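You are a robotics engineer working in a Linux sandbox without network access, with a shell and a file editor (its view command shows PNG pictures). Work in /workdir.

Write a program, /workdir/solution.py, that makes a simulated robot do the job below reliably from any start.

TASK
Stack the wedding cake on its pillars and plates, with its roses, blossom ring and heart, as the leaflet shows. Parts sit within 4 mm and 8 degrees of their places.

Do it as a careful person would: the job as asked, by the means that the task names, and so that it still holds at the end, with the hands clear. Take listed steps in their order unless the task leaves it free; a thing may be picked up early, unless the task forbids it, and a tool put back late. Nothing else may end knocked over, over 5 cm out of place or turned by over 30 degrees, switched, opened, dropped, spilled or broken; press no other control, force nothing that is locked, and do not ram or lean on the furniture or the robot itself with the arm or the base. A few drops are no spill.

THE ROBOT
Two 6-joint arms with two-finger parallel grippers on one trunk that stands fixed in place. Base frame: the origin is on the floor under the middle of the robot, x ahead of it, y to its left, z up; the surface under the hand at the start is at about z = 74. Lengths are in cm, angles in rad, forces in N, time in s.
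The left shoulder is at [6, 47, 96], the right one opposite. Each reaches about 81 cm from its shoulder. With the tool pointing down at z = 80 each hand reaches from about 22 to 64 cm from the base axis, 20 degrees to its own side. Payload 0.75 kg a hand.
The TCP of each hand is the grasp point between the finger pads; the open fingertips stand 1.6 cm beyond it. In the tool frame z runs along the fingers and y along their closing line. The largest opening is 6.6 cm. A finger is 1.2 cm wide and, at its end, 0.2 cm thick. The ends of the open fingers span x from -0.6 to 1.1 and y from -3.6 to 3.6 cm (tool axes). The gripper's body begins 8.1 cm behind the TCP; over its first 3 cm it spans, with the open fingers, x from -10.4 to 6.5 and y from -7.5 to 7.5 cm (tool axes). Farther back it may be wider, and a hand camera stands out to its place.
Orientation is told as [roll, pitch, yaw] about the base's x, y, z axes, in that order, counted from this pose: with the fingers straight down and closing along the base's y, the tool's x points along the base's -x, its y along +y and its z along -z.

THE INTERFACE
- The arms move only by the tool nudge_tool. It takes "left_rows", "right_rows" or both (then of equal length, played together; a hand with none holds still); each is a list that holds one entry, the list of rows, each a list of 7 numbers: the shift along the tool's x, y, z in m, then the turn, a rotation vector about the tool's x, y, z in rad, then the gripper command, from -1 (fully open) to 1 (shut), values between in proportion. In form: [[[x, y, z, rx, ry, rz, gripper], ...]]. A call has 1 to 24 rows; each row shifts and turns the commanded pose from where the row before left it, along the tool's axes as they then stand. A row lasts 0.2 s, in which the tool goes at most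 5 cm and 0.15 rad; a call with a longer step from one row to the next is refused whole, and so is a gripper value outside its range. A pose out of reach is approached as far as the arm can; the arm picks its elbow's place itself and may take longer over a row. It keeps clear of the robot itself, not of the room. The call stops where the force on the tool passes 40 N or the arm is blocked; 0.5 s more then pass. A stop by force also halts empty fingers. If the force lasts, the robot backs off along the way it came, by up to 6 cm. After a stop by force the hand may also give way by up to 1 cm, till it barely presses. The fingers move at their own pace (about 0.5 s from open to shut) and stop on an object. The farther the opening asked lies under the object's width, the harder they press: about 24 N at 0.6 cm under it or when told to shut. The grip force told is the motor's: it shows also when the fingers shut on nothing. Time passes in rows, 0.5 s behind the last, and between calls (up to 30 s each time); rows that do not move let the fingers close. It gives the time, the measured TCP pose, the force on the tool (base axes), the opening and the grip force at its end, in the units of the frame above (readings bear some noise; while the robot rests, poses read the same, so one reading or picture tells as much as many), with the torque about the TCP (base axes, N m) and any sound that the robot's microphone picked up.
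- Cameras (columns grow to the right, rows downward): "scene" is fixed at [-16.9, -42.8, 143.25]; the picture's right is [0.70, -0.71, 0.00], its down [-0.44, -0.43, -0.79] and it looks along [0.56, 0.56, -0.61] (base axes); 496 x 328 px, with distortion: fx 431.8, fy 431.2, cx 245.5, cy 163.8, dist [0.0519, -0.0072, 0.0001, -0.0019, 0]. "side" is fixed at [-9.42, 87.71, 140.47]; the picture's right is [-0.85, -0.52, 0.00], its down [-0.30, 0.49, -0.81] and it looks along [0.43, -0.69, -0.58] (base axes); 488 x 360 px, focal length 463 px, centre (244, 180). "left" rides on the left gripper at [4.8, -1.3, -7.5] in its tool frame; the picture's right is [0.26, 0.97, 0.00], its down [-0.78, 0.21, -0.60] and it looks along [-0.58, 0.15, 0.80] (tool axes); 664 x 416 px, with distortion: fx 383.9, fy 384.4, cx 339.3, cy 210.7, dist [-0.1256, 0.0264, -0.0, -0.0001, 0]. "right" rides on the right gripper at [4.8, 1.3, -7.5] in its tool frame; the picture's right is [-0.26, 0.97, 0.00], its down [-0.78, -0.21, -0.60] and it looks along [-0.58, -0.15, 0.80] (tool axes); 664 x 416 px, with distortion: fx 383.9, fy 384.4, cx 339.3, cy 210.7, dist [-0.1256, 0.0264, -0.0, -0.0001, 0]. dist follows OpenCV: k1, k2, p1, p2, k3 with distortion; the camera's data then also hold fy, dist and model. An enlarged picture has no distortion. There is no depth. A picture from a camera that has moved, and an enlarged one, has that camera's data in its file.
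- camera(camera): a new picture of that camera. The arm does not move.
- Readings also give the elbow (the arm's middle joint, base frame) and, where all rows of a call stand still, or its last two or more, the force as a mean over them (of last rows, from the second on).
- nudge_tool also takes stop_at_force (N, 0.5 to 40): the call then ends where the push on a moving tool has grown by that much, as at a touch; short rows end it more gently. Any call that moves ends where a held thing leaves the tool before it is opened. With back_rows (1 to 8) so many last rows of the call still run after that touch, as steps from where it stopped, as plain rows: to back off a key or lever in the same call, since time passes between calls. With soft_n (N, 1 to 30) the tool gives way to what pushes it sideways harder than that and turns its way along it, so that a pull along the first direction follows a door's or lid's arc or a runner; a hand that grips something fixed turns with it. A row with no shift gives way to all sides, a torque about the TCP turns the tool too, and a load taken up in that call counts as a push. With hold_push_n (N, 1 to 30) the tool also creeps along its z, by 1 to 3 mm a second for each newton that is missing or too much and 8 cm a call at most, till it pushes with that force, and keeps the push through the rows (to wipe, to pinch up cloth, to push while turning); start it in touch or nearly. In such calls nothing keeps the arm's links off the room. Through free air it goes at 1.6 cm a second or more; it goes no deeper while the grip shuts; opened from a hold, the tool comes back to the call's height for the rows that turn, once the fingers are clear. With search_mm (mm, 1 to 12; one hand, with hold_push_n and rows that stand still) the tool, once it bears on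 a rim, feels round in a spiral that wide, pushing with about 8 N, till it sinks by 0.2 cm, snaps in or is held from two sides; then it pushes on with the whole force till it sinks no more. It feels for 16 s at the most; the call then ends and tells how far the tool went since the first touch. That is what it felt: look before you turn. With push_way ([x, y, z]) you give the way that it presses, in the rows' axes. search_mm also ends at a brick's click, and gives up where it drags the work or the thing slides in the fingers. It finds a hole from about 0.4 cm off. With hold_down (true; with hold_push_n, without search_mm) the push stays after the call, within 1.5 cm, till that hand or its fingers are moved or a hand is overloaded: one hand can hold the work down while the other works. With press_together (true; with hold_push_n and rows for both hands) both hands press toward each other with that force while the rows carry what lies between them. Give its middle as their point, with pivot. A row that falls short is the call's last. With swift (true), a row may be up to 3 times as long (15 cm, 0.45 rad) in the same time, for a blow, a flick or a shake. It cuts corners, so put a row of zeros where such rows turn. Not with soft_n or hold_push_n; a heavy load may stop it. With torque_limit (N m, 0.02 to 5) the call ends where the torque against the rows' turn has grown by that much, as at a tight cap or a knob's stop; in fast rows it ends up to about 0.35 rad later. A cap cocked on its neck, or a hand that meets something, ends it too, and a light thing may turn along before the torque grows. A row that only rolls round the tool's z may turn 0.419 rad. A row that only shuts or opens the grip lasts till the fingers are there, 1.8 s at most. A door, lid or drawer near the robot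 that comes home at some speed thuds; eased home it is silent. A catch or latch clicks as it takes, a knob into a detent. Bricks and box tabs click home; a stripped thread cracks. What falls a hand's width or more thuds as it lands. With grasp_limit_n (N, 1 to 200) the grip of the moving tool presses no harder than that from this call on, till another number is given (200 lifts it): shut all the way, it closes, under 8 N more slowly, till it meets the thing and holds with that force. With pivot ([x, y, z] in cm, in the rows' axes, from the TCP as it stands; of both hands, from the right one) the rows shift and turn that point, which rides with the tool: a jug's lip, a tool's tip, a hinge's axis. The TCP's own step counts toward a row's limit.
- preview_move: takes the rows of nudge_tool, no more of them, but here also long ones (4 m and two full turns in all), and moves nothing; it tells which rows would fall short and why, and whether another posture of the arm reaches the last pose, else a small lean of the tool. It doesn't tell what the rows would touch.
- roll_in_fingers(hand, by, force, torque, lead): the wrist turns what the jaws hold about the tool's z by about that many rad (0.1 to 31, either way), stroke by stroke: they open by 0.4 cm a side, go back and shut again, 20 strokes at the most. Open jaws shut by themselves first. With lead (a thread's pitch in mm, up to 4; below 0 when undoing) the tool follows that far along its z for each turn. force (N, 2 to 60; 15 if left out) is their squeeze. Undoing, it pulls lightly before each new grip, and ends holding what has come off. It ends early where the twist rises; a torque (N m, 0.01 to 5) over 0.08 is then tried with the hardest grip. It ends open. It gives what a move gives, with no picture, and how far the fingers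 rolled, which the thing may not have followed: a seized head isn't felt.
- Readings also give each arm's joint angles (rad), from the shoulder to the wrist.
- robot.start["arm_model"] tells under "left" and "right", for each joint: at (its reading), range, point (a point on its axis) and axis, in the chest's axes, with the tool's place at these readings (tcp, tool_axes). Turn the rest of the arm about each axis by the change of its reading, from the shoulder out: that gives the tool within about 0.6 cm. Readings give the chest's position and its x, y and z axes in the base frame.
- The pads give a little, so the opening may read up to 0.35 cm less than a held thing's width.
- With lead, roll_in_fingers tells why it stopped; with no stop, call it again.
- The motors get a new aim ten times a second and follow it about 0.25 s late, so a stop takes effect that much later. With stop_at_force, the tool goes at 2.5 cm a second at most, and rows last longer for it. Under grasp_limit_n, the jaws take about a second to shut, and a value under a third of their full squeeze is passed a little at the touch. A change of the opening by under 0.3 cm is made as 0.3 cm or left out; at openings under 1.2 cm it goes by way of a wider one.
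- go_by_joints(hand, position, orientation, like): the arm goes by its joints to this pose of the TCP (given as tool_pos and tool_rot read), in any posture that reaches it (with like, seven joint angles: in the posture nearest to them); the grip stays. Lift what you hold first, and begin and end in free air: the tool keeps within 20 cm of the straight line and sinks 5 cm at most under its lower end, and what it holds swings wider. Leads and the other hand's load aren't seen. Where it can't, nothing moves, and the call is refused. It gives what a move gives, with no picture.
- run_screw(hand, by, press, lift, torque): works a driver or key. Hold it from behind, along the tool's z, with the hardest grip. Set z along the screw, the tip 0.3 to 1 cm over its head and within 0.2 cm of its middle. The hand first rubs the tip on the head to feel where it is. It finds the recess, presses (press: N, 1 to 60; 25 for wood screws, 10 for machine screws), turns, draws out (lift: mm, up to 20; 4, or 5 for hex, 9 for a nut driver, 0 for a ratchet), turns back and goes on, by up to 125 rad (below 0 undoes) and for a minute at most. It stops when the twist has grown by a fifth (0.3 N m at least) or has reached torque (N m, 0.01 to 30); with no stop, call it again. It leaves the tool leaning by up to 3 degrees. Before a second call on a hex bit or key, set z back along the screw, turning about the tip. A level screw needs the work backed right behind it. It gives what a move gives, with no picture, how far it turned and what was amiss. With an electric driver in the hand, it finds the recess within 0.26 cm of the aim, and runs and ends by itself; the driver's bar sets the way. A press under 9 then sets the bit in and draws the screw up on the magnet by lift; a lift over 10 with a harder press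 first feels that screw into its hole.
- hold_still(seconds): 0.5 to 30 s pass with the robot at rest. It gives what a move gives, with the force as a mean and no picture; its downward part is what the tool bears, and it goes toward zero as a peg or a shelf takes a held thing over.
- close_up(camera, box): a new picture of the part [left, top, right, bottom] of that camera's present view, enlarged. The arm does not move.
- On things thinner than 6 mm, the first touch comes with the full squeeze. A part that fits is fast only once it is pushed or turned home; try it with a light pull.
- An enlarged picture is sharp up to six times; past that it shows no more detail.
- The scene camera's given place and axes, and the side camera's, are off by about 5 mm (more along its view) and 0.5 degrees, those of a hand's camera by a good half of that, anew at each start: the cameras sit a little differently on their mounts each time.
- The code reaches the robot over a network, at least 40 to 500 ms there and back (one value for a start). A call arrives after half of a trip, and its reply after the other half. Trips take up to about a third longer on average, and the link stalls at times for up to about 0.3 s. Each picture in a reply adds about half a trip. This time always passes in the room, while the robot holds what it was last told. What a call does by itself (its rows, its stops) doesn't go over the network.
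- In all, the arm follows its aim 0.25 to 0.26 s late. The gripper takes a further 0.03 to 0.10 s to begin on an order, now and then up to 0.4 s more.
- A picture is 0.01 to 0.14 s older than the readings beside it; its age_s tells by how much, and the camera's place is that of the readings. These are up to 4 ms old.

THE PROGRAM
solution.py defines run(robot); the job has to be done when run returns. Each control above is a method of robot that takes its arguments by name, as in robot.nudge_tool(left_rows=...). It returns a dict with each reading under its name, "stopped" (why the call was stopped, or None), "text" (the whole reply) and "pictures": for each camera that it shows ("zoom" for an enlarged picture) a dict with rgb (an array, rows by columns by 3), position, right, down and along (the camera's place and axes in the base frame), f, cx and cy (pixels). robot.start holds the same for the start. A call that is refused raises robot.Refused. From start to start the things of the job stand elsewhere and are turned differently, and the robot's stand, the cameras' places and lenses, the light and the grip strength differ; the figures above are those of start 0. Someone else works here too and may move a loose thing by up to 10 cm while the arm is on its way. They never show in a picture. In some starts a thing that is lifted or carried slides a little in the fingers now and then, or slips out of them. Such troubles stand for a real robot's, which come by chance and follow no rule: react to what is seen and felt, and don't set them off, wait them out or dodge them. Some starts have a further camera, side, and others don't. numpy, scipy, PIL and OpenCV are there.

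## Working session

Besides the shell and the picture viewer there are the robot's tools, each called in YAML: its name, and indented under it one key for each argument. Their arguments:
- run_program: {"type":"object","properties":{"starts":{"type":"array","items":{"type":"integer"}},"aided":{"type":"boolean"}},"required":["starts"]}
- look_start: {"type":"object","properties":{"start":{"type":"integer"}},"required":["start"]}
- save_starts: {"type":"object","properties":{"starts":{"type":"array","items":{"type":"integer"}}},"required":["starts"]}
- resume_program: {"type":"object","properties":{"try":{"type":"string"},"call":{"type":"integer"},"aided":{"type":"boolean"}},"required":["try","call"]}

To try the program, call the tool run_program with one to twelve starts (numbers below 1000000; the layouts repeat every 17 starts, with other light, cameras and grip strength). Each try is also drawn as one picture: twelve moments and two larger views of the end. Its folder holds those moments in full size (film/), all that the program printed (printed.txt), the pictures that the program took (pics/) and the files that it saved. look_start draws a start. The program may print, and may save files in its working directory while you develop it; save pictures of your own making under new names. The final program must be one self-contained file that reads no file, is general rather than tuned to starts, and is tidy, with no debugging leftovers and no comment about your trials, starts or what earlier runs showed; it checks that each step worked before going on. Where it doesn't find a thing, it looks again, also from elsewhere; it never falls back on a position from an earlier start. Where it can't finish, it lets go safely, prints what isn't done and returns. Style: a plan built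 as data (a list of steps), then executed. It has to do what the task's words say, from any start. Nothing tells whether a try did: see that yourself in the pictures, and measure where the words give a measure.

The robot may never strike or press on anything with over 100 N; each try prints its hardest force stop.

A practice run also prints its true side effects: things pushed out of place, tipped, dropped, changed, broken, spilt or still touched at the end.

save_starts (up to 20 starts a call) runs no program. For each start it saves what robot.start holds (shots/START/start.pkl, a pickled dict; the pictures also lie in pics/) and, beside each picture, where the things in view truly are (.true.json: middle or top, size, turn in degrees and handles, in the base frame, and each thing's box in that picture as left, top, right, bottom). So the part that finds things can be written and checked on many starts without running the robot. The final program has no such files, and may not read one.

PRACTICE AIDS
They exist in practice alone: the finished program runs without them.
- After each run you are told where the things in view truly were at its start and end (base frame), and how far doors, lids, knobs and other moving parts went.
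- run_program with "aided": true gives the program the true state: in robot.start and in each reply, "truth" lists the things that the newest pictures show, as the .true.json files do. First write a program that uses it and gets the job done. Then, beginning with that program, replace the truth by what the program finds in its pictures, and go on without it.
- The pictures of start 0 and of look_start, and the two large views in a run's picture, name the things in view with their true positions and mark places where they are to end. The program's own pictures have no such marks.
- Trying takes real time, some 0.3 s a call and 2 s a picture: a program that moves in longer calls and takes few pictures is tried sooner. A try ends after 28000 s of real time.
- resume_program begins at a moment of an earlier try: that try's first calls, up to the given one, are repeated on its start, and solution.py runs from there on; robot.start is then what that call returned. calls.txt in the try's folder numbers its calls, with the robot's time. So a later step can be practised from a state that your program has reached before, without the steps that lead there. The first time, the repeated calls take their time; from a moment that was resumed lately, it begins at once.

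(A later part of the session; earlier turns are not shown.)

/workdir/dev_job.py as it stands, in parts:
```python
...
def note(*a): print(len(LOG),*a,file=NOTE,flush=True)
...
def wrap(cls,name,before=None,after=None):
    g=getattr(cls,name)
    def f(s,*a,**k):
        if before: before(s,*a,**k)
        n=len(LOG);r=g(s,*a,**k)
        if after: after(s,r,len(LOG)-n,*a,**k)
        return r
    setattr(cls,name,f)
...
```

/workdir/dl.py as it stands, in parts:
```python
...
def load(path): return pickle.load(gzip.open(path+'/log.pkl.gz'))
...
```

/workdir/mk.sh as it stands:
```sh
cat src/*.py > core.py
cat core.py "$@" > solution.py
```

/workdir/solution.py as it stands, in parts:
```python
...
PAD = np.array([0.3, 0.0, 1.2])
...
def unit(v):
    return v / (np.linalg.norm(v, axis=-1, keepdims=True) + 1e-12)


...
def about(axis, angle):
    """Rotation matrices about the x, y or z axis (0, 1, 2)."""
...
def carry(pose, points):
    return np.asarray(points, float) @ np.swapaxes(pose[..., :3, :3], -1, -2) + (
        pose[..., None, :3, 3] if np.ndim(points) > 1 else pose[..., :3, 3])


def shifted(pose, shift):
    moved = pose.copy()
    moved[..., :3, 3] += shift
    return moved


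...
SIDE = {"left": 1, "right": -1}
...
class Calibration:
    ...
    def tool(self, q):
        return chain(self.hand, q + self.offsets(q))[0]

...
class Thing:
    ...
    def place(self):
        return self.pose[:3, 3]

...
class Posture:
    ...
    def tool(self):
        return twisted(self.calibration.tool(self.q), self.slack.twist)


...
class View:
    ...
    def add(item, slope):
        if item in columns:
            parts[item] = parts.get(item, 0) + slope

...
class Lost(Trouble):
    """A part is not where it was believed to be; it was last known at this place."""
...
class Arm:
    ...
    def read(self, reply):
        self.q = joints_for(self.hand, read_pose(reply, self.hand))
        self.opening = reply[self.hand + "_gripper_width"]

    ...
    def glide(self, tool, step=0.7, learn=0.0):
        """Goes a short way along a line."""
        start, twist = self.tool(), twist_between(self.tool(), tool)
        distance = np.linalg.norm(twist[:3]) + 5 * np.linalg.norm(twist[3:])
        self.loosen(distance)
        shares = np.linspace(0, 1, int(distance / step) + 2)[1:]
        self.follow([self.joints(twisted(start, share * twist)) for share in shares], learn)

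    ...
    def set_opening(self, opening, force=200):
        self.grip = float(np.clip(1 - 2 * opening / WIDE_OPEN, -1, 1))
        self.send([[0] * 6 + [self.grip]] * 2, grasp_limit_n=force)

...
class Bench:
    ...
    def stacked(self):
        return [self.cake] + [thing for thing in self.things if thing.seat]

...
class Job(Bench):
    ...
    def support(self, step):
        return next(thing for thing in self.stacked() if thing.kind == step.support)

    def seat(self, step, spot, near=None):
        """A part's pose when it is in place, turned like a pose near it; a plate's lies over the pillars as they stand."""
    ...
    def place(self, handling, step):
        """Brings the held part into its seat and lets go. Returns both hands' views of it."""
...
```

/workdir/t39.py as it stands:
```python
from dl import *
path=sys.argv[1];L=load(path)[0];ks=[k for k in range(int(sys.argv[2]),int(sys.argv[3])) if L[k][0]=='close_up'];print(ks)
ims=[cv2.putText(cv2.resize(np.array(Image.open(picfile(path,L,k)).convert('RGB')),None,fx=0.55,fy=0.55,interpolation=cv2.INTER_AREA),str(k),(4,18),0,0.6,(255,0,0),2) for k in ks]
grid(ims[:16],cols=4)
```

```bash
cd /workdir; cat > dev_inj.py <<'E'

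# ---- injected tests
CASES={(37.0,14.85):'pink',(37.83,15.04):None,(36.61,5.15):'long',(34.75,10.55):'short',(33,9.86):'ring',(32.91,19.84):'shift',(34.97,0.45):'heart',(38.98,11.87):'red'}
DONE=set()
def case(J): return CASES[min(CASES,key=lambda c:np.linalg.norm(np.array(c)-C0[0][:2]))]
C0=[];wrap(Job,'survey',after=lambda J,r,n:(C0.append(J.cake.place.copy()),note('CASE',case(J))))
def _drop(J,h,step,views,aim):
    if case(J)==step.kind and 'drop' not in DONE:
        DONE.add('drop');arm=h.arm;seat=J.seat(step,h.spot)[:3,3];inw=(J.support(step).place-seat)*[1,1,0]
        off={'pink':3.3*unit(inw),'long':2.0*about(2,np.pi)@unit(inw),'short':1.4*about(2,1.3)@unit(inw)}.get(step.kind,np.array([0,2.4*SIDE[arm.hand],0]))
        arm.glide(shifted(arm.tool(),off));part,arm.held=arm.held,None;arm.set_opening(arm.opening+1.5);note('INJECT drop');raise Lost(part,carry(arm.tool(),PAD))
wrap(Job,'line_up',before=_drop)
def _chk(J,step,spot,part,views):
    if case(J) in(None,'pink','shift') and step.name not in DONE: DONE.add(step.name);note('INJECT doubt');raise Lost(part,part.place)
wrap(Job,'check',before=_chk)
def _shift(J,h):
    if case(J)=='shift' and h.part.kind in('red','large') and h.part.kind not in DONE:
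        DONE.add(h.part.kind);note('INJECT shift')
        for t in J.stacked(): t.pose=shifted(t.pose,[5,-2,0] if h.part.kind=='red' else [2,6,0])
wrap(Job,'pick',before=_shift)
E
cat dev_job.py dev_inj.py > /tmp/dev_both.py; sh mk.sh /tmp/dev_both.py; python -c "import ast;ast.parse(open('solution.py').read())"
```

```text
(no output)
```

run_program:
  starts: [34,35,36,37,38,42,46,48]
  aided: true

```text
start 34: the program ran to its end; ended at 2859 s after 1132 calls; force stops 0; side effects: none; picture: runs/023_start34/film.png
truly, at the start (base frame, cm): bottom cake tier middle [37.1, 14.5, 78.1], turned -87.0 degrees; pink sugar rose middle [35.8, 31.8, 76.4], turned -88.0 degrees; pink sugar rose middle [35.6, -1.3, 76.4], turned -90.0 degrees; pink sugar rose middle [35.6, 37.0, 76.4], turned -88.0 degrees; pink sugar rose middle [35.6, -6.5, 76.4], turned -90.0 degrees; red sugar rose middle [30.2, 31.5, 76.6], turned -88.0 degrees; long pillar middle [46.0, 32.1, 77.9], turned -88.0 degrees; long pillar middle [48.4, -0.2, 77.9], turned 175.0 degrees; long pillar middle [46.3, 40.7, 77.9], turned 49.0 degrees; long pillar middle [47.2, -8.6, 77.9], turned 80.0 degrees; large separator plate middle [33.2, -17.1, 76.5], turned -90.0 degrees; middle cake tier middle [47.0, 53.5, 78.0], turned -52.0 degrees; red sugar rose middle [30.0, -1.3, 76.6], turned -90.0 degrees; short pillar middle [41.0, 32.0, 77.1], turned -88.0 degrees; short pillar middle [40.8, -1.3, 77.1], turned -90.0 degrees; short pillar middle [40.8, 37.2, 77.1], turned -88.0 degrees
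truly, at the end (base frame, cm): bottom cake tier middle [37.1, 14.5, 78.1], turned -87.0 degrees; pink sugar rose middle [30.0, 14.2, 82.1], turned -16.0 degrees; pink sugar rose middle [36.8, 21.7, 82.1], turned -60.0 degrees; pink sugar rose middle [44.3, 14.9, 82.1], turned -102.0 degrees; pink sugar rose middle [37.5, 7.3, 82.1], turned -104.0 degrees; red sugar rose middle [37.1, 14.6, 94.1], turned -54.0 degrees; long pillar middle [41.0, 11.0, 83.6], turned -88.0 degrees; long pillar middle [40.6, 18.4, 83.6], turned 163.0 degrees; long pillar middle [33.2, 18.0, 83.6], turned 46.0 degrees; long pillar middle [33.6, 10.6, 83.6], turned 111.0 degrees; large separator plate middle [37.1, 14.5, 87.7], turned -87.0 degrees; middle cake tier middle [37.2, 14.5, 90.3], turned -86.0 degrees; red sugar rose middle [37.1, 14.5, 82.9], turned -120.0 degrees; short pillar middle [34.6, 11.7, 94.0], turned -106.0 degrees; short pillar middle [40.0, 12.0, 94.0], turned -119.0 degrees; short pillar middle [34.3, 17.0, 94.0], turned -137.0 degrees
TROUBLE 91 a part (pink) is not where it should be
TROUBLE 146 a part (pink) is not where it should be
TROUBLE 293 a part (red) is not where it should be
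TROUBLE 346 a part (long) is not where it should be
TROUBLE 431 the left arm did not get there (row 2 (row 2: the arm would 
TROUBLE 586 a part (large) is not where it should be
TROUBLE 638 a part (middle) is not where it should be
TROUBLE 689 a part (red) is not where it should be
TROUBLE 741 a part (short) is not where it should be
TROUBLE 894 a part (small) is not where it should be
TROUBLE 934 a part (top) is not where it should be
TROUBLE 1003 a part (top) is not where it should be
TROUBLE 1053 a part (ring) is not where it should be
TROUBLE 1113 a part (heart) is not where it should be
stacked 20 1585 s cpu 173 MB 299 pics 365

start 35: the program ran to its end; ended at 2909 s after 1160 calls; force stops 0; side effects: none; picture: runs/023_start35/film.png
truly, at the start (base frame, cm): bottom cake tier middle [38.0, 15.0, 78.1], turned -90.0 degrees; pink sugar rose middle [34.1, 32.8, 76.4], turned -91.0 degrees; pink sugar rose middle [35.6, -1.3, 76.4], turned -90.0 degrees; pink sugar rose middle [34.1, 38.0, 76.4], turned -91.0 degrees; pink sugar rose middle [35.6, -6.5, 76.4], turned -90.0 degrees; red sugar rose middle [28.5, 32.9, 76.6], turned -91.0 degrees; long pillar middle [44.3, 32.7, 77.9], turned -91.0 degrees; long pillar middle [47.7, 0.7, 77.9], turned -125.0 degrees; long pillar middle [44.3, 37.9, 77.9], turned -91.0 degrees; long pillar middle [45.8, -6.5, 77.9], turned -90.0 degrees; large separator plate middle [33.2, -17.1, 76.5], turned -90.0 degrees; middle cake tier middle [44.7, 54.1, 78.0], turned -1.0 degrees; red sugar rose middle [30.0, -1.3, 76.6], turned -90.0 degrees; short pillar middle [39.3, 32.8, 77.1], turned -91.0 degrees; short pillar middle [53.4, 0.9, 74.9], turned -80.0 degrees; short pillar middle [39.3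, 38.0, 77.1], turned -91.0 degrees
truly, at the end (base frame, cm): bottom cake tier middle [38.0, 15.0, 78.1], turned -90.0 degrees; pink sugar rose middle [45.2, 15.0, 82.1], turned -122.0 degrees; pink sugar rose middle [38.0, 22.2, 82.1], turned -45.0 degrees; pink sugar rose middle [30.8, 15.0, 82.1], turned -120.0 degrees; pink sugar rose middle [38.0, 7.8, 82.1], turned -47.0 degrees; red sugar rose middle [37.9, 15.0, 94.1], turned -76.0 degrees; long pillar middle [41.7, 11.3, 83.6], turned -106.0 degrees; long pillar middle [41.6, 18.7, 83.6], turned -31.0 degrees; long pillar middle [34.3, 18.7, 83.6], turned -92.0 degrees; long pillar middle [34.3, 11.3, 83.6], turned -60.0 degrees; large separator plate middle [38.0, 15.0, 87.7], turned -90.0 degrees; middle cake tier middle [37.9, 15.0, 90.3], turned -91.0 degrees; red sugar rose middle [38.0, 15.0, 82.9], turned -120.0 degrees; short pillar middle [40.5, 12.2, 94.0], turned -46.0 degrees; short pillar middle [35.1, 12.3, 94.0], turned 174.0 degrees; short pillar middle [35.2, 17.7, 94.0], turned 134.0 degrees
TROUBLE 102 a part (pink) is not where it should be
TROUBLE 249 a part (red) is not where it should be
TROUBLE 302 a part (long) is not where it should be
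TROUBLE 463 a part (large) is not where it should be
TROUBLE 519 a part (middle) is not where it should be
TROUBLE 567 a part (red) is not where it should be
TROUBLE 617 a part (short) is not where it should be
TROUBLE 765 a part (small) is not where it should be
TROUBLE 965 a part (top) is not where it should be
TROUBLE 1021 a part (ring) is not where it should be
TROUBLE 1108 a part (heart) is not where it should be
stacked 20 1659 s cpu 179 MB 341 pics 386

start 36: the program ran to its end; ended at 1706 s after 770 calls; force stops 0; side effects: none; picture: runs/023_start36/film.png
truly, at the start (base frame, cm): bottom cake tier middle [36.7, 5.1, 78.1], turned -91.0 degrees; pink sugar rose middle [52.0, 21.5, 75.0], turned 179.0 degrees; pink sugar rose middle [35.6, -11.3, 76.4], turned -90.0 degrees; pink sugar rose middle [35.8, 26.8, 76.4], turned -90.0 degrees; pink sugar rose middle [35.6, -16.5, 76.4], turned -90.0 degrees; red sugar rose middle [30.2, 21.5, 76.6], turned -90.0 degrees; long pillar middle [46.0, 21.6, 77.9], turned -90.0 degrees; long pillar middle [44.5, -10.6, 77.9], turned 173.0 degrees; long pillar middle [46.0, 26.8, 77.9], turned -90.0 degrees; long pillar middle [45.3, -14.5, 77.9], turned -97.0 degrees; large separator plate middle [33.2, -27.1, 76.5], turned -90.0 degrees; middle cake tier middle [46.2, 38.1, 78.0], turned 168.0 degrees; red sugar rose middle [30.0, -11.3, 76.6], turned -90.0 degrees; short pillar middle [41.0, 21.6, 77.1], turned -90.0 degrees; short pillar middle [40.8, -11.3, 77.1], turned -90.0 degrees; short pillar middle [41.0, 25.3, 77.1], turned -117.0 degrees
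truly, at the end (base frame, cm): bottom cake tier middle [36.5, 5.2, 78.1], turned -91.0 degrees; pink sugar rose middle [43.7, 5.1, 82.1], turned -165.0 degrees; pink sugar rose middle [29.3, 5.2, 82.1], turned -58.0 degrees; pink sugar rose middle [36.6, 12.4, 82.1], turned -104.0 degrees; pink sugar rose middle [36.5, -2.0, 82.1], turned -118.0 degrees; red sugar rose middle [36.5, 5.3, 94.1], turned -88.0 degrees; long pillar middle [32.9, 8.9, 83.6], turned -90.0 degrees; long pillar middle [40.2, 8.9, 83.6], turned 132.0 degrees; long pillar middle [32.7, 1.5, 83.6], turned -130.0 degrees; long pillar middle [40.1, 1.5, 83.6], turned -97.0 degrees; large separator plate middle [36.5, 5.2, 87.7], turned -91.0 degrees; middle cake tier middle [36.5, 5.3, 90.3], turned 179.0 degrees; red sugar rose middle [36.5, 5.2, 82.9], turned -14.0 degrees; short pillar middle [39.3, 8.0, 94.0], turned -107.0 degrees; short pillar middle [39.2, 2.5, 94.0], turned -105.0 degrees; short pillar middle [33.8, 8.1, 94.0], turned -178.0 degrees
TROUBLE 248 a part (long) is not where it should be
stacked 20 1095 s cpu 130 MB 396 pics 248

start 37: the program ran to its end; ended at 5359 s after 2067 calls; force stops 0; side effects: none; picture: runs/023_start37/film.png
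truly, at the start (base frame, cm): bottom cake tier middle [34.7, 10.6, 78.1], turned -89.0 degrees; pink sugar rose middle [30.6, 26.3, 76.4], turned -90.0 degrees; pink sugar rose middle [30.6, -6.3, 76.4], turned -90.0 degrees; pink sugar rose middle [30.6, 31.5, 76.4], turned -90.0 degrees; pink sugar rose middle [30.6, -11.5, 76.4], turned -90.0 degrees; red sugar rose middle [25.0, 26.3, 76.6], turned -90.0 degrees; long pillar middle [40.8, 26.3, 77.9], turned -90.0 degrees; long pillar middle [42.6, -4.1, 77.9], turned 5.0 degrees; long pillar middle [48.6, 26.8, 74.9], turned -90.0 degrees; long pillar middle [40.8, -11.5, 77.9], turned -90.0 degrees; large separator plate middle [28.2, -22.1, 76.5], turned -90.0 degrees; middle cake tier middle [45.4, 47.9, 78.0], turned -129.0 degrees; red sugar rose middle [25.0, -6.3, 76.6], turned -90.0 degrees; short pillar middle [35.8, 26.3, 77.1], turned -90.0 degrees; short pillar middle [37.7, -6.2, 77.1], turned -163.0 degrees; short pillar middle [33.9, 35.6, 77.1], turned -16.0 degrees
truly, at the end (base frame, cm): bottom cake tier middle [34.7, 10.6, 78.1], turned -89.0 degrees; pink sugar rose middle [41.9, 10.7, 82.1], turned -101.0 degrees; pink sugar rose middle [27.5, 10.5, 82.1], turned -70.0 degrees; pink sugar rose middle [34.6, 17.8, 82.1], turned -105.0 degrees; pink sugar rose middle [34.8, 3.5, 82.1], turned -74.0 degrees; red sugar rose middle [34.7, 10.7, 94.1], turned -59.0 degrees; long pillar middle [38.4, 14.3, 83.6], turned -106.0 degrees; long pillar middle [31.0, 6.9, 83.6], turned 8.0 degrees; long pillar middle [31.0, 14.2, 83.6], turned 12.0 degrees; long pillar middle [38.5, 7.0, 83.6], turned -27.0 degrees; large separator plate middle [34.7, 10.6, 87.7], turned -179.0 degrees; middle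 cake tier middle [34.7, 10.6, 90.3], turned 179.0 degrees; red sugar rose middle [34.7, 10.6, 82.9], turned -123.0 degrees; short pillar middle [37.5, 13.3, 94.0], turned -91.0 degrees; short pillar middle [32.0, 8.0, 94.0], turned -160.0 degrees; short pillar middle [37.4, 7.9, 94.0], turned 43.0 degrees
TROUBLE 232 a part (red) is not where it should be
TROUBLE 515 a part (short) is not where it should be
TROUBLE 781 a part for the short pillars was not found
TROUBLE 894 a part for the short pillars was not found
TROUBLE 1007 a part for the short pillars was not found
TROUBLE 1112 a part for the short pillars was not found
TROUBLE 1205 a part for the short pillars was not found
TROUBLE 1306 a part for the short pillars was not found
TROUBLE 1396 a part for the short pillars was not found
TROUBLE 1506 a part for the short pillars was not found
TROUBLE 1618 a part for the short pillars was not found
TROUBLE 1727 a part for the short pillars was not found
TROUBLE 1839 the right arm did not get there (row 1 (row 1: the arm is st
TROUBLE 1957 a part for the short pillars was not found
Stopped, as a part for the short pillars was not found. Not done: the short pillars, the small plate, the top tier, the blossom ring, the heart
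stacked 15 3041 s cpu 640 MB 346 pics 764

start 38: the program ran to its end; ended at 4703 s after 1884 calls; force stops 0; side effects: none; picture: runs/023_start38/film.png
truly, at the start (base frame, cm): bottom cake tier middle [33.0, 10.0, 78.1], turned -90.0 degrees; pink sugar rose middle [28.9, 34.6, 76.4], turned -75.0 degrees; pink sugar rose middle [31.5, -4.6, 76.4], turned 9.0 degrees; pink sugar rose middle [35.0, 36.6, 76.4], turned 3.0 degrees; pink sugar rose middle [29.4, -11.6, 76.4], turned -97.0 degrees; red sugar rose middle [24.6, 26.3, 76.6], turned -89.0 degrees; long pillar middle [40.4, 26.7, 77.9], turned -89.0 degrees; long pillar middle [44.7, -2.2, 74.9], turned 164.0 degrees; long pillar middle [39.9, 34.8, 77.9], turned 63.0 degrees; long pillar middle [33.7, -9.3, 77.9], turned -120.0 degrees; large separator plate middle [25.7, -21.8, 76.5], turned -97.0 degrees; middle cake tier middle [38.4, 48.2, 78.0], turned 92.0 degrees; red sugar rose middle [24.5, -5.8, 76.6], turned -97.0 degrees; short pillar middle [43.8, 24.5, 77.1], turned -119.0 degrees; short pillar middle [36.9, -5.2, 77.1], turned 113.0 degrees; short pillar middle [35.2, 31.8, 77.1], turned -89.0 degrees
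truly, at the end (base frame, cm): bottom cake tier middle [33.0, 10.0, 78.1], turned -90.0 degrees; pink sugar rose middle [40.2, 10.1, 82.1], turned -120.0 degrees; pink sugar rose middle [33.0, 2.8, 82.1], turned 9.0 degrees; pink sugar rose middle [33.0, 17.2, 82.1], turned -43.0 degrees; pink sugar rose middle [25.8, 10.0, 82.1], turned -82.0 degrees; red sugar rose middle [33.0, 10.0, 94.1], turned -77.0 degrees; long pillar middle [36.7, 13.7, 83.6], turned -105.0 degrees; long pillar middle [29.3, 6.3, 83.6], turned 59.0 degrees; long pillar middle [29.3, 13.7, 83.6], turned 48.0 degrees; long pillar middle [36.7, 6.3, 83.6], turned -29.0 degrees; large separator plate middle [33.1, 10.0, 87.7], turned -180.0 degrees; middle cake tier middle [33.0, 10.0, 90.3], turned 0.0 degrees; red sugar rose middle [33.0, 10.0, 82.9], turned -111.0 degrees; short pillar middle [35.8, 12.8, 94.0], turned -120.0 degrees; short pillar middle [35.8, 7.3, 94.0], turned 96.0 degrees; short pillar middle [30.4, 12.7, 94.0], turned -75.0 degrees
TROUBLE 687 a part (ring) is not where it should be
TROUBLE 727 the left arm cannot bring the part to its place
TROUBLE 733 a part (ring) is not where it should be
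TROUBLE 881 a part for the blossom ring was not found
TROUBLE 974 a part for the blossom ring was not found
TROUBLE 1063 a part for the blossom ring was not found
TROUBLE 1155 a part for the blossom ring was not found
TROUBLE 1244 a part for the blossom ring was not found
TROUBLE 1335 a part for the blossom ring was not found
TROUBLE 1428 a part for the blossom ring was not found
TROUBLE 1518 a part for the blossom ring was not found
TROUBLE 1609 a part for the blossom ring was not found
TROUBLE 1699 a part for the blossom ring was not found
TROUBLE 1789 a part for the blossom ring was not found
Stopped, as a part for the blossom ring was not found. Not done: the blossom ring, the heart
stacked 18 2582 s cpu 313 MB 357 pics 696

start 42: the program ran to its end; ended at 6608 s after 2251 calls; force stops 1, the hardest at 40 N; side effects: none; picture: runs/023_start42/film.png
truly, at the start (base frame, cm): bottom cake tier middle [43.0, 0.0, 78.1], turned -90.0 degrees; pink sugar rose middle [38.8, 18.3, 76.4], turned -88.0 degrees; pink sugar rose middle [40.3, -16.2, 76.4], turned -87.0 degrees; pink sugar rose middle [38.7, 23.5, 76.4], turned -88.0 degrees; pink sugar rose middle [40.6, -21.4, 76.4], turned -87.0 degrees; red sugar rose middle [33.3, 18.1, 76.6], turned -88.0 degrees; long pillar middle [49.0, 18.6, 77.9], turned -88.0 degrees; long pillar middle [50.2, -14.0, 77.9], turned 12.0 degrees; long pillar middle [48.8, 23.8, 77.9], turned -88.0 degrees; long pillar middle [50.8, -20.9, 77.9], turned -87.0 degrees; large separator plate middle [38.8, -32.1, 76.5], turned -87.0 degrees; middle cake tier middle [52.3, 39.9, 78.0], turned -84.0 degrees; red sugar rose middle [34.7, -16.5, 76.6], turned -87.0 degrees; short pillar middle [45.4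, 19.4, 77.1], turned -109.0 degrees; short pillar middle [44.1, -14.9, 77.1], turned 64.0 degrees; short pillar middle [57.1, 11.4, 76.3], turned 168.0 degrees
truly, at the end (base frame, cm): bottom cake tier middle [43.0, 0.0, 78.1], turned -90.0 degrees; pink sugar rose middle [43.0, 7.1, 82.1], turned -91.0 degrees; pink sugar rose middle [43.0, -7.3, 82.1], turned -84.0 degrees; pink sugar rose middle [35.8, 0.0, 82.1], turned -116.0 degrees; pink sugar rose middle [50.2, 0.0, 82.1], turned -54.0 degrees; red sugar rose middle [43.0, 0.0, 82.9], turned -124.0 degrees; long pillar middle [49.5, 13.2, 74.9], turned 44.0 degrees; long pillar middle [47.2, -0.1, 81.4], turned -4.0 degrees; long pillar middle [40.2, -0.2, 81.4], turned 166.0 degrees; long pillar middle [32.3, 8.1, 74.9], turned 128.0 degrees; large separator plate middle [51.6, 9.2, 79.1], turned -55.0 degrees; middle cake tier middle [43.9, -1.0, 87.7], turned -179.0 degrees; red sugar rose middle [34.8, -16.5, 76.6], turned -87.0 degrees; short pillar middle [45.4, 19.4, 77.1], turned -109.0 degrees; short pillar middle [44.1, -14.9, 77.1], turned 64.0 degrees; short pillar middle [57.7, 11.8, 76.3], turned 166.0 degrees
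TROUBLE 133 not all parts were found
TROUBLE 580 the left arm did not get there (stopped in row 6 (left hand)
TROUBLE 588 a part (middle) is not where it should be
TROUBLE 802 a part (middle) is not where it should be
TROUBLE 982 a part for the middle tier was not found
TROUBLE 1092 a part for the middle tier was not found
TROUBLE 1205 a part for the middle tier was not found
TROUBLE 1318 a part for the middle tier was not found
TROUBLE 1446 a part for the middle tier was not found
TROUBLE 1560 a part for the middle tier was not found
TROUBLE 1682 a part for the middle tier was not found
TROUBLE 1793 a part for the middle tier was not found
TROUBLE 1921 a part for the middle tier was not found
TROUBLE 2034 a part for the middle tier was not found
TROUBLE 2137 a part for the middle tier was not found
Stopped, as a part for the middle tier was not found. Not done: the middle tier, the upper red rose, the short pillars, the small plate, the top tier, the blossom ring, the heart
stacked 10 3408 s cpu 822 MB 332 pics 868

start 46: the program ran to its end; ended at 3599 s after 1333 calls; force stops 0; side effects: none; picture: runs/023_start46/film.png
truly, at the start (base frame, cm): bottom cake tier middle [33.0, 20.0, 78.1], turned -90.0 degrees; pink sugar rose middle [33.3, 36.2, 76.4], turned 155.0 degrees; pink sugar rose middle [30.6, 3.7, 76.4], turned -90.0 degrees; pink sugar rose middle [28.7, 41.3, 76.4], turned -87.0 degrees; pink sugar rose middle [30.6, -1.5, 76.4], turned -90.0 degrees; red sugar rose middle [23.4, 35.9, 76.6], turned -87.0 degrees; long pillar middle [39.2, 36.6, 77.9], turned -87.0 degrees; long pillar middle [42.6, 5.5, 77.9], turned 61.0 degrees; long pillar middle [38.9, 41.8, 77.9], turned -87.0 degrees; long pillar middle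 [40.8, -1.5, 77.9], turned -90.0 degrees; large separator plate middle [28.2, -12.1, 76.5], turned -90.0 degrees; middle cake tier middle [41.0, 61.0, 77.9], turned -70.0 degrees; red sugar rose middle [25.0, 3.7, 76.6], turned -90.0 degrees; short pillar middle [46.7, 34.2, 74.9], turned -122.0 degrees; short pillar middle [38.2, 4.5, 77.1], turned 129.0 degrees; short pillar middle [33.9, 41.6, 77.1], turned -87.0 degrees
truly, at the end (base frame, cm): bottom cake tier middle [33.0, 20.0, 78.1], turned -90.0 degrees; pink sugar rose middle [33.0, 27.2, 82.1], turned 137.0 degrees; pink sugar rose middle [40.2, 19.9, 82.1], turned -46.0 degrees; pink sugar rose middle [25.8, 20.0, 82.1], turned -118.0 degrees; pink sugar rose middle [34.3, 16.3, 82.1], turned -41.0 degrees; red sugar rose middle [33.1, 20.0, 94.1], turned -86.0 degrees; long pillar middle [36.7, 23.7, 83.6], turned -103.0 degrees; long pillar middle [29.3, 23.8, 83.6], turned 90.0 degrees; long pillar middle [29.3, 16.3, 83.6], turned -91.0 degrees; long pillar middle [36.7, 16.3, 83.6], turned -88.0 degrees; large separator plate middle [33.0, 20.0, 87.7], turned 0.0 degrees; middle cake tier middle [33.1, 20.0, 90.3], turned -179.0 degrees; red sugar rose middle [33.0, 20.0, 82.9], turned -116.0 degrees; short pillar middle [30.3, 22.7, 94.0], turned -153.0 degrees; short pillar middle [30.4, 17.2, 94.0], turned 160.0 degrees; short pillar middle [35.8, 17.3, 94.0], turned -42.0 degrees
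TROUBLE 107 a part (pink) is not where it should be
TROUBLE 332 a part for the pink roses was not found
TROUBLE 511 a part (red) is not where it should be
TROUBLE 587 a part (long) is not where it should be
TROUBLE 761 a part (large) is not where it should be
TROUBLE 814 a part (middle) is not where it should be
TROUBLE 861 a part (red) is not where it should be
TROUBLE 915 a part (short) is not where it should be
TROUBLE 1047 the left arm did not get there (row 2 (row 2: the arm would 
TROUBLE 1135 a part (small) is not where it should be
TROUBLE 1198 a part (top) is not where it should be
TROUBLE 1258 a part (ring) is not where it should be
TROUBLE 1311 a part (heart) is not where it should be
stacked 20 1951 s cpu 230 MB 339 pics 448

start 48: the program ran to its end; ended at 1932 s after 855 calls; force stops 0; side effects: none; picture: runs/023_start48/film.png
truly, at the start (base frame, cm): bottom cake tier middle [44.1, 9.9, 78.1], turned -89.0 degrees; pink sugar rose middle [39.2, 27.1, 76.4], turned -92.0 degrees; pink sugar rose middle [41.8, -5.0, 76.4], turned 108.0 degrees; pink sugar rose middle [39.4, 32.3, 76.4], turned -92.0 degrees; pink sugar rose middle [40.6, -11.5, 76.4], turned -90.0 degrees; red sugar rose middle [33.6, 27.3, 76.6], turned -92.0 degrees; long pillar middle [49.4, 26.7, 77.9], turned -92.0 degrees; long pillar middle [52.7, -4.0, 77.9], turned 173.0 degrees; long pillar middle [48.5, 30.3, 77.9], turned -144.0 degrees; long pillar middle [49.8, -10.0, 77.9], turned 176.0 degrees; large separator plate middle [38.2, -22.1, 76.5], turned -90.0 degrees; middle cake tier middle [53.2, 45.7, 78.0], turned -82.0 degrees; red sugar rose middle [35.0, -6.3, 76.6], turned -90.0 degrees; short pillar middle [44.4, 26.9, 77.1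], turned -92.0 degrees; short pillar middle [45.8, -6.3, 77.1], turned -90.0 degrees; short pillar middle [53.5, 24.4, 77.1], turned -172.0 degrees
truly, at the end (base frame, cm): bottom cake tier middle [44.2, 9.9, 78.1], turned -89.0 degrees; pink sugar rose middle [51.4, 10.0, 82.1], turned -122.0 degrees; pink sugar rose middle [36.9, 9.7, 82.1], turned 138.0 degrees; pink sugar rose middle [44.0, 17.1, 82.1], turned -107.0 degrees; pink sugar rose middle [44.3, 2.7, 82.1], turned -55.0 degrees; red sugar rose middle [44.2, 9.8, 94.1], turned -107.0 degrees; long pillar middle [40.4, 13.5, 83.6], turned -92.0 degrees; long pillar middle [40.5, 6.1, 83.6], turned 160.0 degrees; long pillar middle [47.8, 13.7, 83.6], turned -144.0 degrees; long pillar middle [47.9, 6.2, 83.6], turned -155.0 degrees; large separator plate middle [44.2, 9.9, 87.7], turned -89.0 degrees; middle cake tier middle [44.2, 9.8, 90.3], turned -89.0 degrees; short pillar middle [46.9, 12.5, 94.0], turned -92.0 degrees; short pillar middle [41.5, 7.1, 94.0], turned -49.0 degrees; short pillar middle [41.5, 12.4, 94.0], turned -163.0 degrees; short pillar middle [46.9, 7.1, 94.0], turned 101.0 degrees
TROUBLE 224 a part (red) is not where it should be
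TROUBLE 620 a part (short) is not where it should be
TROUBLE 726 a part (top) is not where it should be
stacked 20 1207 s cpu 141 MB 305 pics 273
```

```bash
cd /workdir; f=runs/023_start42/notes.txt; head -8 $f | cut -c1-200; awk '$1>=500 && $1<=600' $f | cut -c1-230
```

```text
133 SURVEY missing ['short'] [43.12 -0.23 74.01] -0.5289515200578032 edge 23.74028394110887
133 CASE heart
133 TROUBLE not all parts were found []
135 EVERYWHERE
182    fit#0 18 bot 0.51/453 moved [-5.34 -9.64  0.06  0.02  0.03  5.03] slack [ 0.47  0.75 -0.18  0.15  0.21 -0.11]
182    fit#1 18 bot 0.51/455 lef 0.46/268 rig 0.56/231 moved [ 0.18 -0.1  -0.13 -0.11  0.   -0.05] slack [ 2.45  1.99  1.29 -0.16  0.29  0.24]
239 FOUND [('short', array([ 44.03, -15.21,  74.85]), 1), ('heart', array([ 34.92, -22.02,  74.94]), 1)] missing ['short']
239 PICK pink right [ 40.14 -16.25  74.79] lean 1 tilt 30  spot 3 gap 1.6
502      settle 3 [-0.46 -0.4   1.01]
504    fit#61 3 bot 0.47/57 lon 0.80/35 moved [-0.04  0.04 -0.08 -0.37 -0.08 -0.58] slack [-0.09 -0.51 -1.96  0.18 -0.08 -0.25]
504    observe 0.80 [-0.38 -0.09 15.87 -0.1  -0.16  0.  ]
505      glide [-0.66  0.93 -2.9   0.14  0.12  0.06]
507    fit#62 2 bot 0.42/25 lon 0.79/27 moved [ 0.53  0.41 -0.43 -0.74  0.53 -0.25] slack [ 0.09 -0.18 -1.97  0.08 -0.08 -0.2 ]
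507    observe 0.79 [ 0.04 -0.37  3.5   0.29  0.09 -0.  ]
508      glide [-0.26  0.13 -1.47 -0.   -0.01  0.13]
510    fit#63 2 bot 0.40/24 lon 0.77/27 moved [ 0.24  0.05 -0.15 -0.04  0.42  0.03] slack [ 0.4  -0.3  -1.74  0.08 -0.13 -0.22]
510    observe 0.77 [ 0.39 -0.5   0.21  0.45  0.44 -0.  ]
512      glide [-1.95 -0.17  0.43  0.08  0.15 -0.47]
514    fit#64 2 bot 0.37/29 lon 0.78/30 moved [ 0.11 -0.2  -0.14 -0.53 -0.61 -0.1 ] slack [-0.47 -0.61 -1.7   0.16 -0.04 -0.18]
514   CHECK True 0.78 [ 0.48 -0.68  0.07 -0.06 -0.16  0.  ]
515 PICK large right [ 38.63 -32.47  74.83] lean 0 tilt 15  spot 0 gap 1.6
518    fit#65 1 lar 0.73/17 moved [ 0.13  1.52 -0.21 -0.29 -0.04 -0.73] slack [-0.01 -0.09  1.2   0.03  0.    0.  ]
519      glide [-0.41 -0.47 -0.72 -0.38  0.21 -0.37]
522      settle 4 [ 0.23 -0.1   1.14]
523      glide [-0.21 -0.34 -0.64 -0.24 -0.01  0.19]
524   shut 1.3
525      glide [ 0.47  0.54  0.82  0.02  0.11 -0.13]
535    fit#66 3 bot 0.25/40 lar 0.77/54 moved [ 0.43 -0.08  3.36  0.14 -0.19  0.04] slack [-1.    0.15 -0.3  -0.2  -0.18  0.02]
535    fit#67 3 bot 0.27/40 lar 0.76/54 moved [-0.01  0.01 -0.03 -0.05  0.01 -0.12] slack [-0.91  0.42 -0.24 -0.29 -0.23  0.03]
535   regain 0.76 slid [ 0.51 -0.03  3.3 ] [ 0.1  -0.17 -0.03]
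540      settle 5 [ 0.06 -0.28  0.62]
542    fit#68 3 bot 0.32/40 lar 0.78/54 moved [ 0.15  0.03 -0.18 -0.04  0.14  0.02] slack [-1.13  0.3  -0.24 -0.36 -0.19  0.03]
542    observe 0.78 [ 0.24 -0.6  13.96 -0.26  0.09 -0.03]
543      glide [-0.46  0.2  -2.26 -0.   -0.    0.11]
545    fit#69 2 bot 0.24/19 lar 0.79/30 moved [-0.1  -0.01  0.14 -0.06 -0.05 -0.25] slack [-1.54  0.53 -1.11 -0.38 -0.17  0.04]
545    observe 0.79 [ 0.32 -0.17  1.78 -0.22  0.11  0.13]
547      glide [ 0.91 -1.53 -0.89 -0.22  0.12 -0.24]
549    fit#70 2 bot 0.23/19 lar 0.76/39 moved [-0.28  0.27 -1.73 -0.06 -0.4  -0.29] slack [-1.53  1.08 -0.56 -0.41 -0.17  0.06]
549   CHECK True 0.76 [-0.13  0.02  0.04 -0.28 -0.29 -0.14]
550 PICK middle left [52.79 39.79 74.82] lean 0 tilt 15  spot 0 gap 1.6
554    fit#71 1 mid 0.78/24 moved [-0.8  -0.83 -0.08 -0.24 -0.04 -0.08] slack [0.05 0.05 0.44 0.02 0.   0.  ]
555      glide [-2.13  2.96 -1.03  0.87  0.43  0.21]
557      settle 3 [ 0.11 -0.49  0.73]
558      glide [ 0.13  1.27  0.6   0.06 -0.11 -0.04]
559   shut 1.48
560      glide [ 1.81 -1.39  7.05 -0.26 -0.68 -0.15]
570    fit#72 3 bot 0.33/40 lar 0.69/40 mid 0.44/36 moved [ 1.23  0.45  2.9   0.22 -0.27  3.49] slack [-0.24 -0.99 -1.87 -0.03  0.1  -0.04]
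570    fit#73 3 bot 0.32/39 lar 0.70/40 mid 0.68/34 moved [-0.18 -0.21  0.53  0.16  0.01 -0.1 ] slack [-1.11 -0.38 -1.14  0.09 -0.27 -0.08]
570   regain 0.68 slid [0.97 0.13 3.82] [ 3.48 -0.06 13.57]
578    fit#74 3 bot 0.29/23 lar 0.75/38 mid 0.63/49 moved [ 0.08 -0.05 -0.03  0.12  0.11  0.08] slack [ 0.31 -0.95 -0.5   0.31 -0.05  0.  ]
578    fit#75 3 bot 0.27/23 lar 0.75/38 mid 0.63/49 moved [ 0.01 -0.01 -0.02 -0.02  0.01 -0.02] slack [-0.15 -0.89 -0.46  0.29 -0.06  0.01]
578   regain 0.63 slid [-0.03  0.05 -0.  ] [0.11 0.12 0.07]
579 STOP stopped in row 6 (left hand): the force on the tool passed its limit at 40 N (the readings are from after the stop); the commanded pose is now the measured one None
580 TROUBLE the left arm did not get there (stopped in row 6 (left hand): the force on the tool passed its limit at 40 N (the readings are from after the stop); the commanded pose is now the measured one) ['execute', 'advance', 'p
580 SET DOWN
583      glide [-1.09  1.88  1.    0.52 -0.25 -0.12]
585      settle 3 [ 0.27 -0.63 -2.11]
586      glide [-0.61  0.83 -0.66  0.04  0.18 -0.09]
588      glide [-0.17 -0.46  1.07 -0.17  0.01 -0.36]
588 TROUBLE a part (middle) is not where it should be [48.3  30.86 75.07]  ['execute', 'recover', 'set_down']
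```

View /workdir/runs/023_start42/film.png

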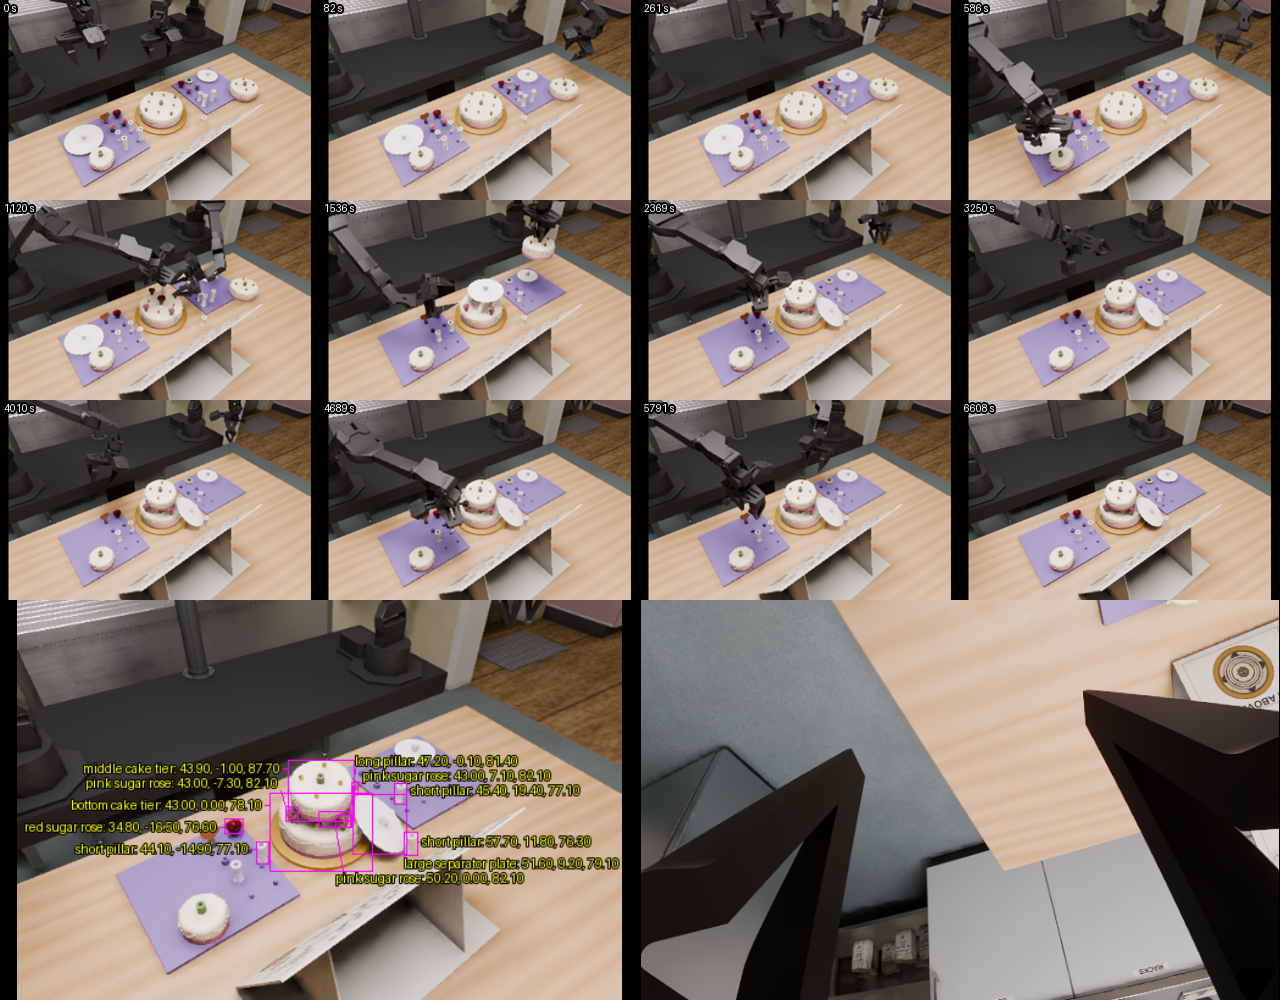

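```bash
cd /workdir; cat > t56.py <<'E'
from dl import *
path=sys.argv[1];L=load(path)[0]
for i in range(int(sys.argv[2]),int(sys.argv[3])):
    n,k,r=L[i]
    if n!='close_up':
        h='left' if 'left_rows' in k else 'right'
        print(i,n,h,len(k.get(h+'_rows',[[]])[0]),r[h+'_tool_pos'],r[h+'_tool_rot'],r[h+'_force'],r[h+'_gripper_width'],'q',r[h+'_joint angles'],(r['stopped'] or '')[:30],r.get('heard'))
    else: print(i,n,k)
E
python t56.py runs/023_start42 560 583; python t39.py runs/023_start42 566 578; awk '$1>=588 && $1<=810' runs/023_start42/notes.txt | cut -c1-200
```

```text
560 nudge_tool right 21 [40.2, -52.24, 108.0] [0.025, -0.241, -0.145] [12.6, -1.4, 6.9] 6.61 q [-0.169, -0.201, 0.0, 1.745, 0.03, 1.358, -0.031]  None
561 nudge_tool left 24 [42.61, 3.16, 102.43] [-0.017, -0.23, -0.662] [-19.0, 22.3, -11.8] 1.36 q [0.887, 0.665, 0.0, 0.707, -0.033, 1.541, 0.22]  None
562 nudge_tool left 7 [43.02, 0.67, 97.36] [-0.019, -0.239, -0.735] [2.5, -4.3, 5.5] 1.36 q [0.904, 0.744, 0.0, 0.735, -0.021, 1.424, 0.168]  None
563 nudge_tool right 24 [26.07, -3.35, 105.5] [0.972, -0.625, -1.316] [-3.4, -15.6, -1.7] 6.61 q [1.518, 0.384, 0.0, 1.421, -1.093, 1.527, 2.663]  None
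564 nudge_tool right 9 [31.09, 5.28, 89.08] [0.972, -0.625, -1.318] [-3.6, -19.8, 2.9] 6.61 q [1.435, 0.909, 0.0, 1.056, -1.131, 1.386, 2.773]  None
565 close_up {'camera': 'right', 'box': [76, 0, 664, 368]}
566 nudge_tool right 24 [23.88, -7.33, 85.64] [0.459, 0.229, 0.396] [9.3, 12.9, -5.0] 6.61 q [0.923, 0.412, 0.0, 1.801, 0.627, 0.976, 0.208]  None
567 nudge_tool right 17 [38.54, -10.84, 89.88] [0.943, -0.661, 0.23] [1.9, 2.0, 5.0] 6.61 q [0.571, 0.342, 0.0, 2.112, 1.838, 0.73, -1.573]  None
568 close_up {'camera': 'right', 'box': [55, 0, 664, 382]}
569 close_up {'camera': 'left', 'box': [0, 0, 664, 416]}
570 nudge_tool left 8 [43.07, 0.57, 97.63] [-0.019, -0.227, -0.501] [-19.6, 26.8, -10.5] 1.36 q [0.922, 0.787, 0.0, 0.648, -0.073, 1.494, 0.415]  None
571 nudge_tool right 24 [25.69, -8.26, 93.77] [-0.321, -0.435, 0.175] [-2.0, -13.9, -2.0] 6.61 q [1.328, 0.386, 0.0, 1.546, -0.524, 1.386, 1.372]  None
572 nudge_tool right 15 [30.59, 2.07, 90.03] [0.056, -0.96, -0.299] [-3.4, -18.6, 2.6] 6.61 q [1.408, 0.799, 0.0, 1.152, -0.977, 1.408, 1.962]  None
573 close_up {'camera': 'right', 'box': [74, 0, 664, 370]}
574 nudge_tool right 24 [21.36, -13.09, 92.73] [-0.061, 0.211, 0.574] [0.6, 2.5, 6.1] 6.61 q [1.115, 0.264, 0.0, 1.689, 0.056, 1.403, 0.518]  None
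575 nudge_tool right 20 [42.77, -12.55, 91.56] [1.138, -0.779, 0.203] [3.5, 0.9, 3.8] 6.61 q [0.421, 0.454, 0.0, 1.983, 1.78, 0.998, -1.67]  None
576 close_up {'camera': 'right', 'box': [27, 0, 664, 399]}
577 close_up {'camera': 'left', 'box': [0, 0, 664, 416]}
578 nudge_tool left 8 [43.16, 0.54, 96.71] [-0.026, -0.216, -0.501] [-6.7, 8.8, -4.7] 1.36 q [0.916, 0.791, 0.0, 0.667, -0.063, 1.475, 0.412] stopped in row 6 (left hand):  None
579 hold_still right 0 [42.71, -12.59, 91.46] [1.134, -0.775, 0.204] [-2.0, -0.2, -1.1] 6.61 q [0.421, 0.454, 0.0, 1.983, 1.777, 0.998, -1.669]  None
580 nudge_tool left 24 [44.17, 26.78, 104.08] [0.032, -0.237, 1.644] [14.0, -8.7, -1.2] 1.36 q [0.565, 0.37, 0.0, 1.143, -0.175, 1.792, 2.189]  None
581 nudge_tool left 19 [48.0, 30.95, 86.17] [0.035, -0.244, 2.142] [1.9, -0.9, 4.2] 1.36 q [0.412, 0.597, 0.0, 1.384, -0.106, 1.384, 2.588]  None
582 nudge_tool left 6 [47.92, 31.01, 84.39] [0.033, -0.249, 2.143] [-6.2, 2.9, 1.1] 1.36 q [0.414, 0.623, 0.0, 1.403, -0.112, 1.344, 2.597]  None
[568, 569, 573, 576, 577]
588      glide [-0.17 -0.46  1.07 -0.17  0.01 -0.36]
588 TROUBLE a part (middle) is not where it should be [48.3  30.86 75.07]  ['execute', 'recover', 'set_down']
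608    fit#76 7 bot 0.37/88 lef 0.54/134 sma 0.68/83 rin 0.70/33 moved [-2.73 -0.67  0.51  0.2   0.55 -7.7 ] slack [1.62 0.3  1.43 0.1  0.01 0.  ]
622 EVERYWHERE
666    fit#77 18 bot 0.39/361 lar 0.14/31 lon 0.58/31 moved [-0.19  0.38 -0.1   0.28 -0.24  0.02] slack [ 1.12  2.45 -1.6   0.09 -0.01  0.01]
666 STACK MOVED? [43.12 -0.23 74.01]
683    fit#78 6 bot 0.14/462 moved [ 0.53 -0.45  0.01  0.01  0.01 -0.65] slack [-0.24 -0.05 -0.54 -0.06 -0.01 -0.06]
683 STACK AT [43.22 -0.21 74.  ] -1.3469121283325147
683    fit#79 18 bot 0.39/362 lar 0.13/31 lef 0.52/256 rig 0.64/236 moved [ 0.39 -0.22 -0.06 -0.01  0.01 -0.12] slack [ 2.1   1.75  0.4  -0.26  0.14 -0.06]
732 FOUND [('short', array([ 45.88, -21.44,  74.76]), 1), ('heart', array([ 35.08, -21.89,  74.92]), 1)] missing ['short']
732 PICK middle left [48.42 30.93 74.8 ] lean 0 tilt 30  spot 0 gap 1.6
735    fit#80 1 mid 0.81/25 moved [-1.04 -0.78  0.02 -0.13 -0.01 -0.05] slack [ 0.06  0.04 -0.11  0.01 -0.   -0.  ]
736      glide [-1.59  4.14 -3.6   0.62  0.79 -0.17]
738      settle 3 [-1.45 -0.39  0.79]
739      glide [ 0.42 -1.    0.38  0.04 -0.39  0.04]
740   shut 1.48
741      glide [ 1.41 -0.42  5.69 -0.25 -0.6   0.26]
750    fit#81 3 bot 0.22/30 lar 0.32/36 mid 0.46/48 moved [-1.19  0.03  0.67  0.95 -0.5   1.4 ] slack [ 2.34 -0.64 -1.37  0.21 -0.07  0.01]
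750    fit#82 3 bot 0.24/30 lar 0.33/38 mid 0.60/47 moved [ 0.38  0.03 -0.24  0.    0.42  0.23] slack [ 2.14 -1.4  -1.09  0.2  -0.24  0.02]
750   regain 0.60 slid [-0.64 -0.42  0.23] [ 7.02  0.13 12.21]
750 STACK MOVED? [43.22 -0.21 74.  ]
752 STOP None thud
767    fit#83 6 bot 0.24/435 moved [ 0.35 -1.26 -0.    0.03  0.02 -0.17] slack [-0.45  0.38  1.5  -0.17 -0.25 -0.07]
767 STACK AT [43.25 -0.32 74.  ] -0.4022852889715952
776    fit#84 3 bot 0.21/38 lar 0.16/42 mid 0.65/33 moved [ 0.55  0.02  7.07  0.32 -2.31  0.59] slack [-0.48  0.63 -1.19 -0.19 -0.13 -0.2 ]
776    fit#85 3 bot 0.19/38 lar 0.23/41 mid 0.64/33 moved [ 0.12  0.16 -0.04 -0.22  0.15 -0.04] slack [-0.75  1.74 -3.35 -0.13 -0.23 -0.13]
776   regain 0.64 slid [2.46 0.02 6.04] [ 0.12 -2.24  0.58]
780      settle 4 [-0.25 -0.19 -0.21]
782    fit#86 3 bot 0.21/39 lar 0.19/40 mid 0.62/47 moved [ 0.04 -0.11 -0.03  0.11  0.   -0.1 ] slack [-0.56  2.29 -3.26 -0.13 -0.21 -0.14]
782    observe 0.62 [-0.64  1.78 29.52 -0.06  0.3   0.4 ]
785      settle 3 [0.26 0.4  0.42]
787    fit#87 3 bot 0.18/39 lar 0.22/40 mid 0.53/47 moved [ 0.22  0.82 -0.04 -0.96  0.38  0.04] slack [-0.35  2.42 -2.2  -0.12 -0.25 -0.15]
787    observe 0.53 [ 1.29  1.02 30.77  0.58 -0.95  0.3 ]
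790      settle 3 [0.49 0.46 0.72]
792    fit#88 3 bot 0.17/40 lar 0.21/40 mid 0.68/46 moved [-0.32 -1.03  0.3   1.17 -0.42 -0.27] slack [-0.34  2.84 -3.54 -0.15 -0.18 -0.15]
792    observe 0.68 [-0.95  0.54 28.13 -0.4   1.17 -0.6 ]
793      glide [-0.22  0.6  -3.13  0.15  0.21  0.07]
795    fit#89 2 bot 0.11/20 lar 0.17/15 mid 0.66/25 moved [ 0.01  0.14 -0.12 -0.18  0.01 -0.04] slack [ 0.55  2.82 -3.24 -0.17 -0.19 -0.15]
795    observe 0.66 [ 3.12 -0.31 19.64 -0.55  0.81  0.17]
796      glide [-0.36  0.79 -0.51 -0.01  0.    0.09]
798    fit#90 2 bot 0.10/20 lar 0.35/5 mid 0.66/26 moved [ 0.07  0.   -0.01  0.03  0.1   0.03] slack [ 2.1   2.99 -4.43 -0.16 -0.24 -0.17]
798    observe 0.66 [ 4.71  0.19 -1.   -0.44  0.76 -0.33]
800      glide [ 1.06  0.66  1.39  0.03 -0.38  0.13]
802    fit#91 2 bot 0.08/19 lar 0.06/5 mid 0.08/36 moved [-0.43  0.76 -0.56 -0.71  2.38 -1.04] slack [ 2.17  1.66 -2.02 -0.23 -0.23 -0.16]
802 TROUBLE a part (middle) is not where it should be [43.87 -0.34 86.92]  ['execute', 'advance', 'check']
805 ON CAKE
```

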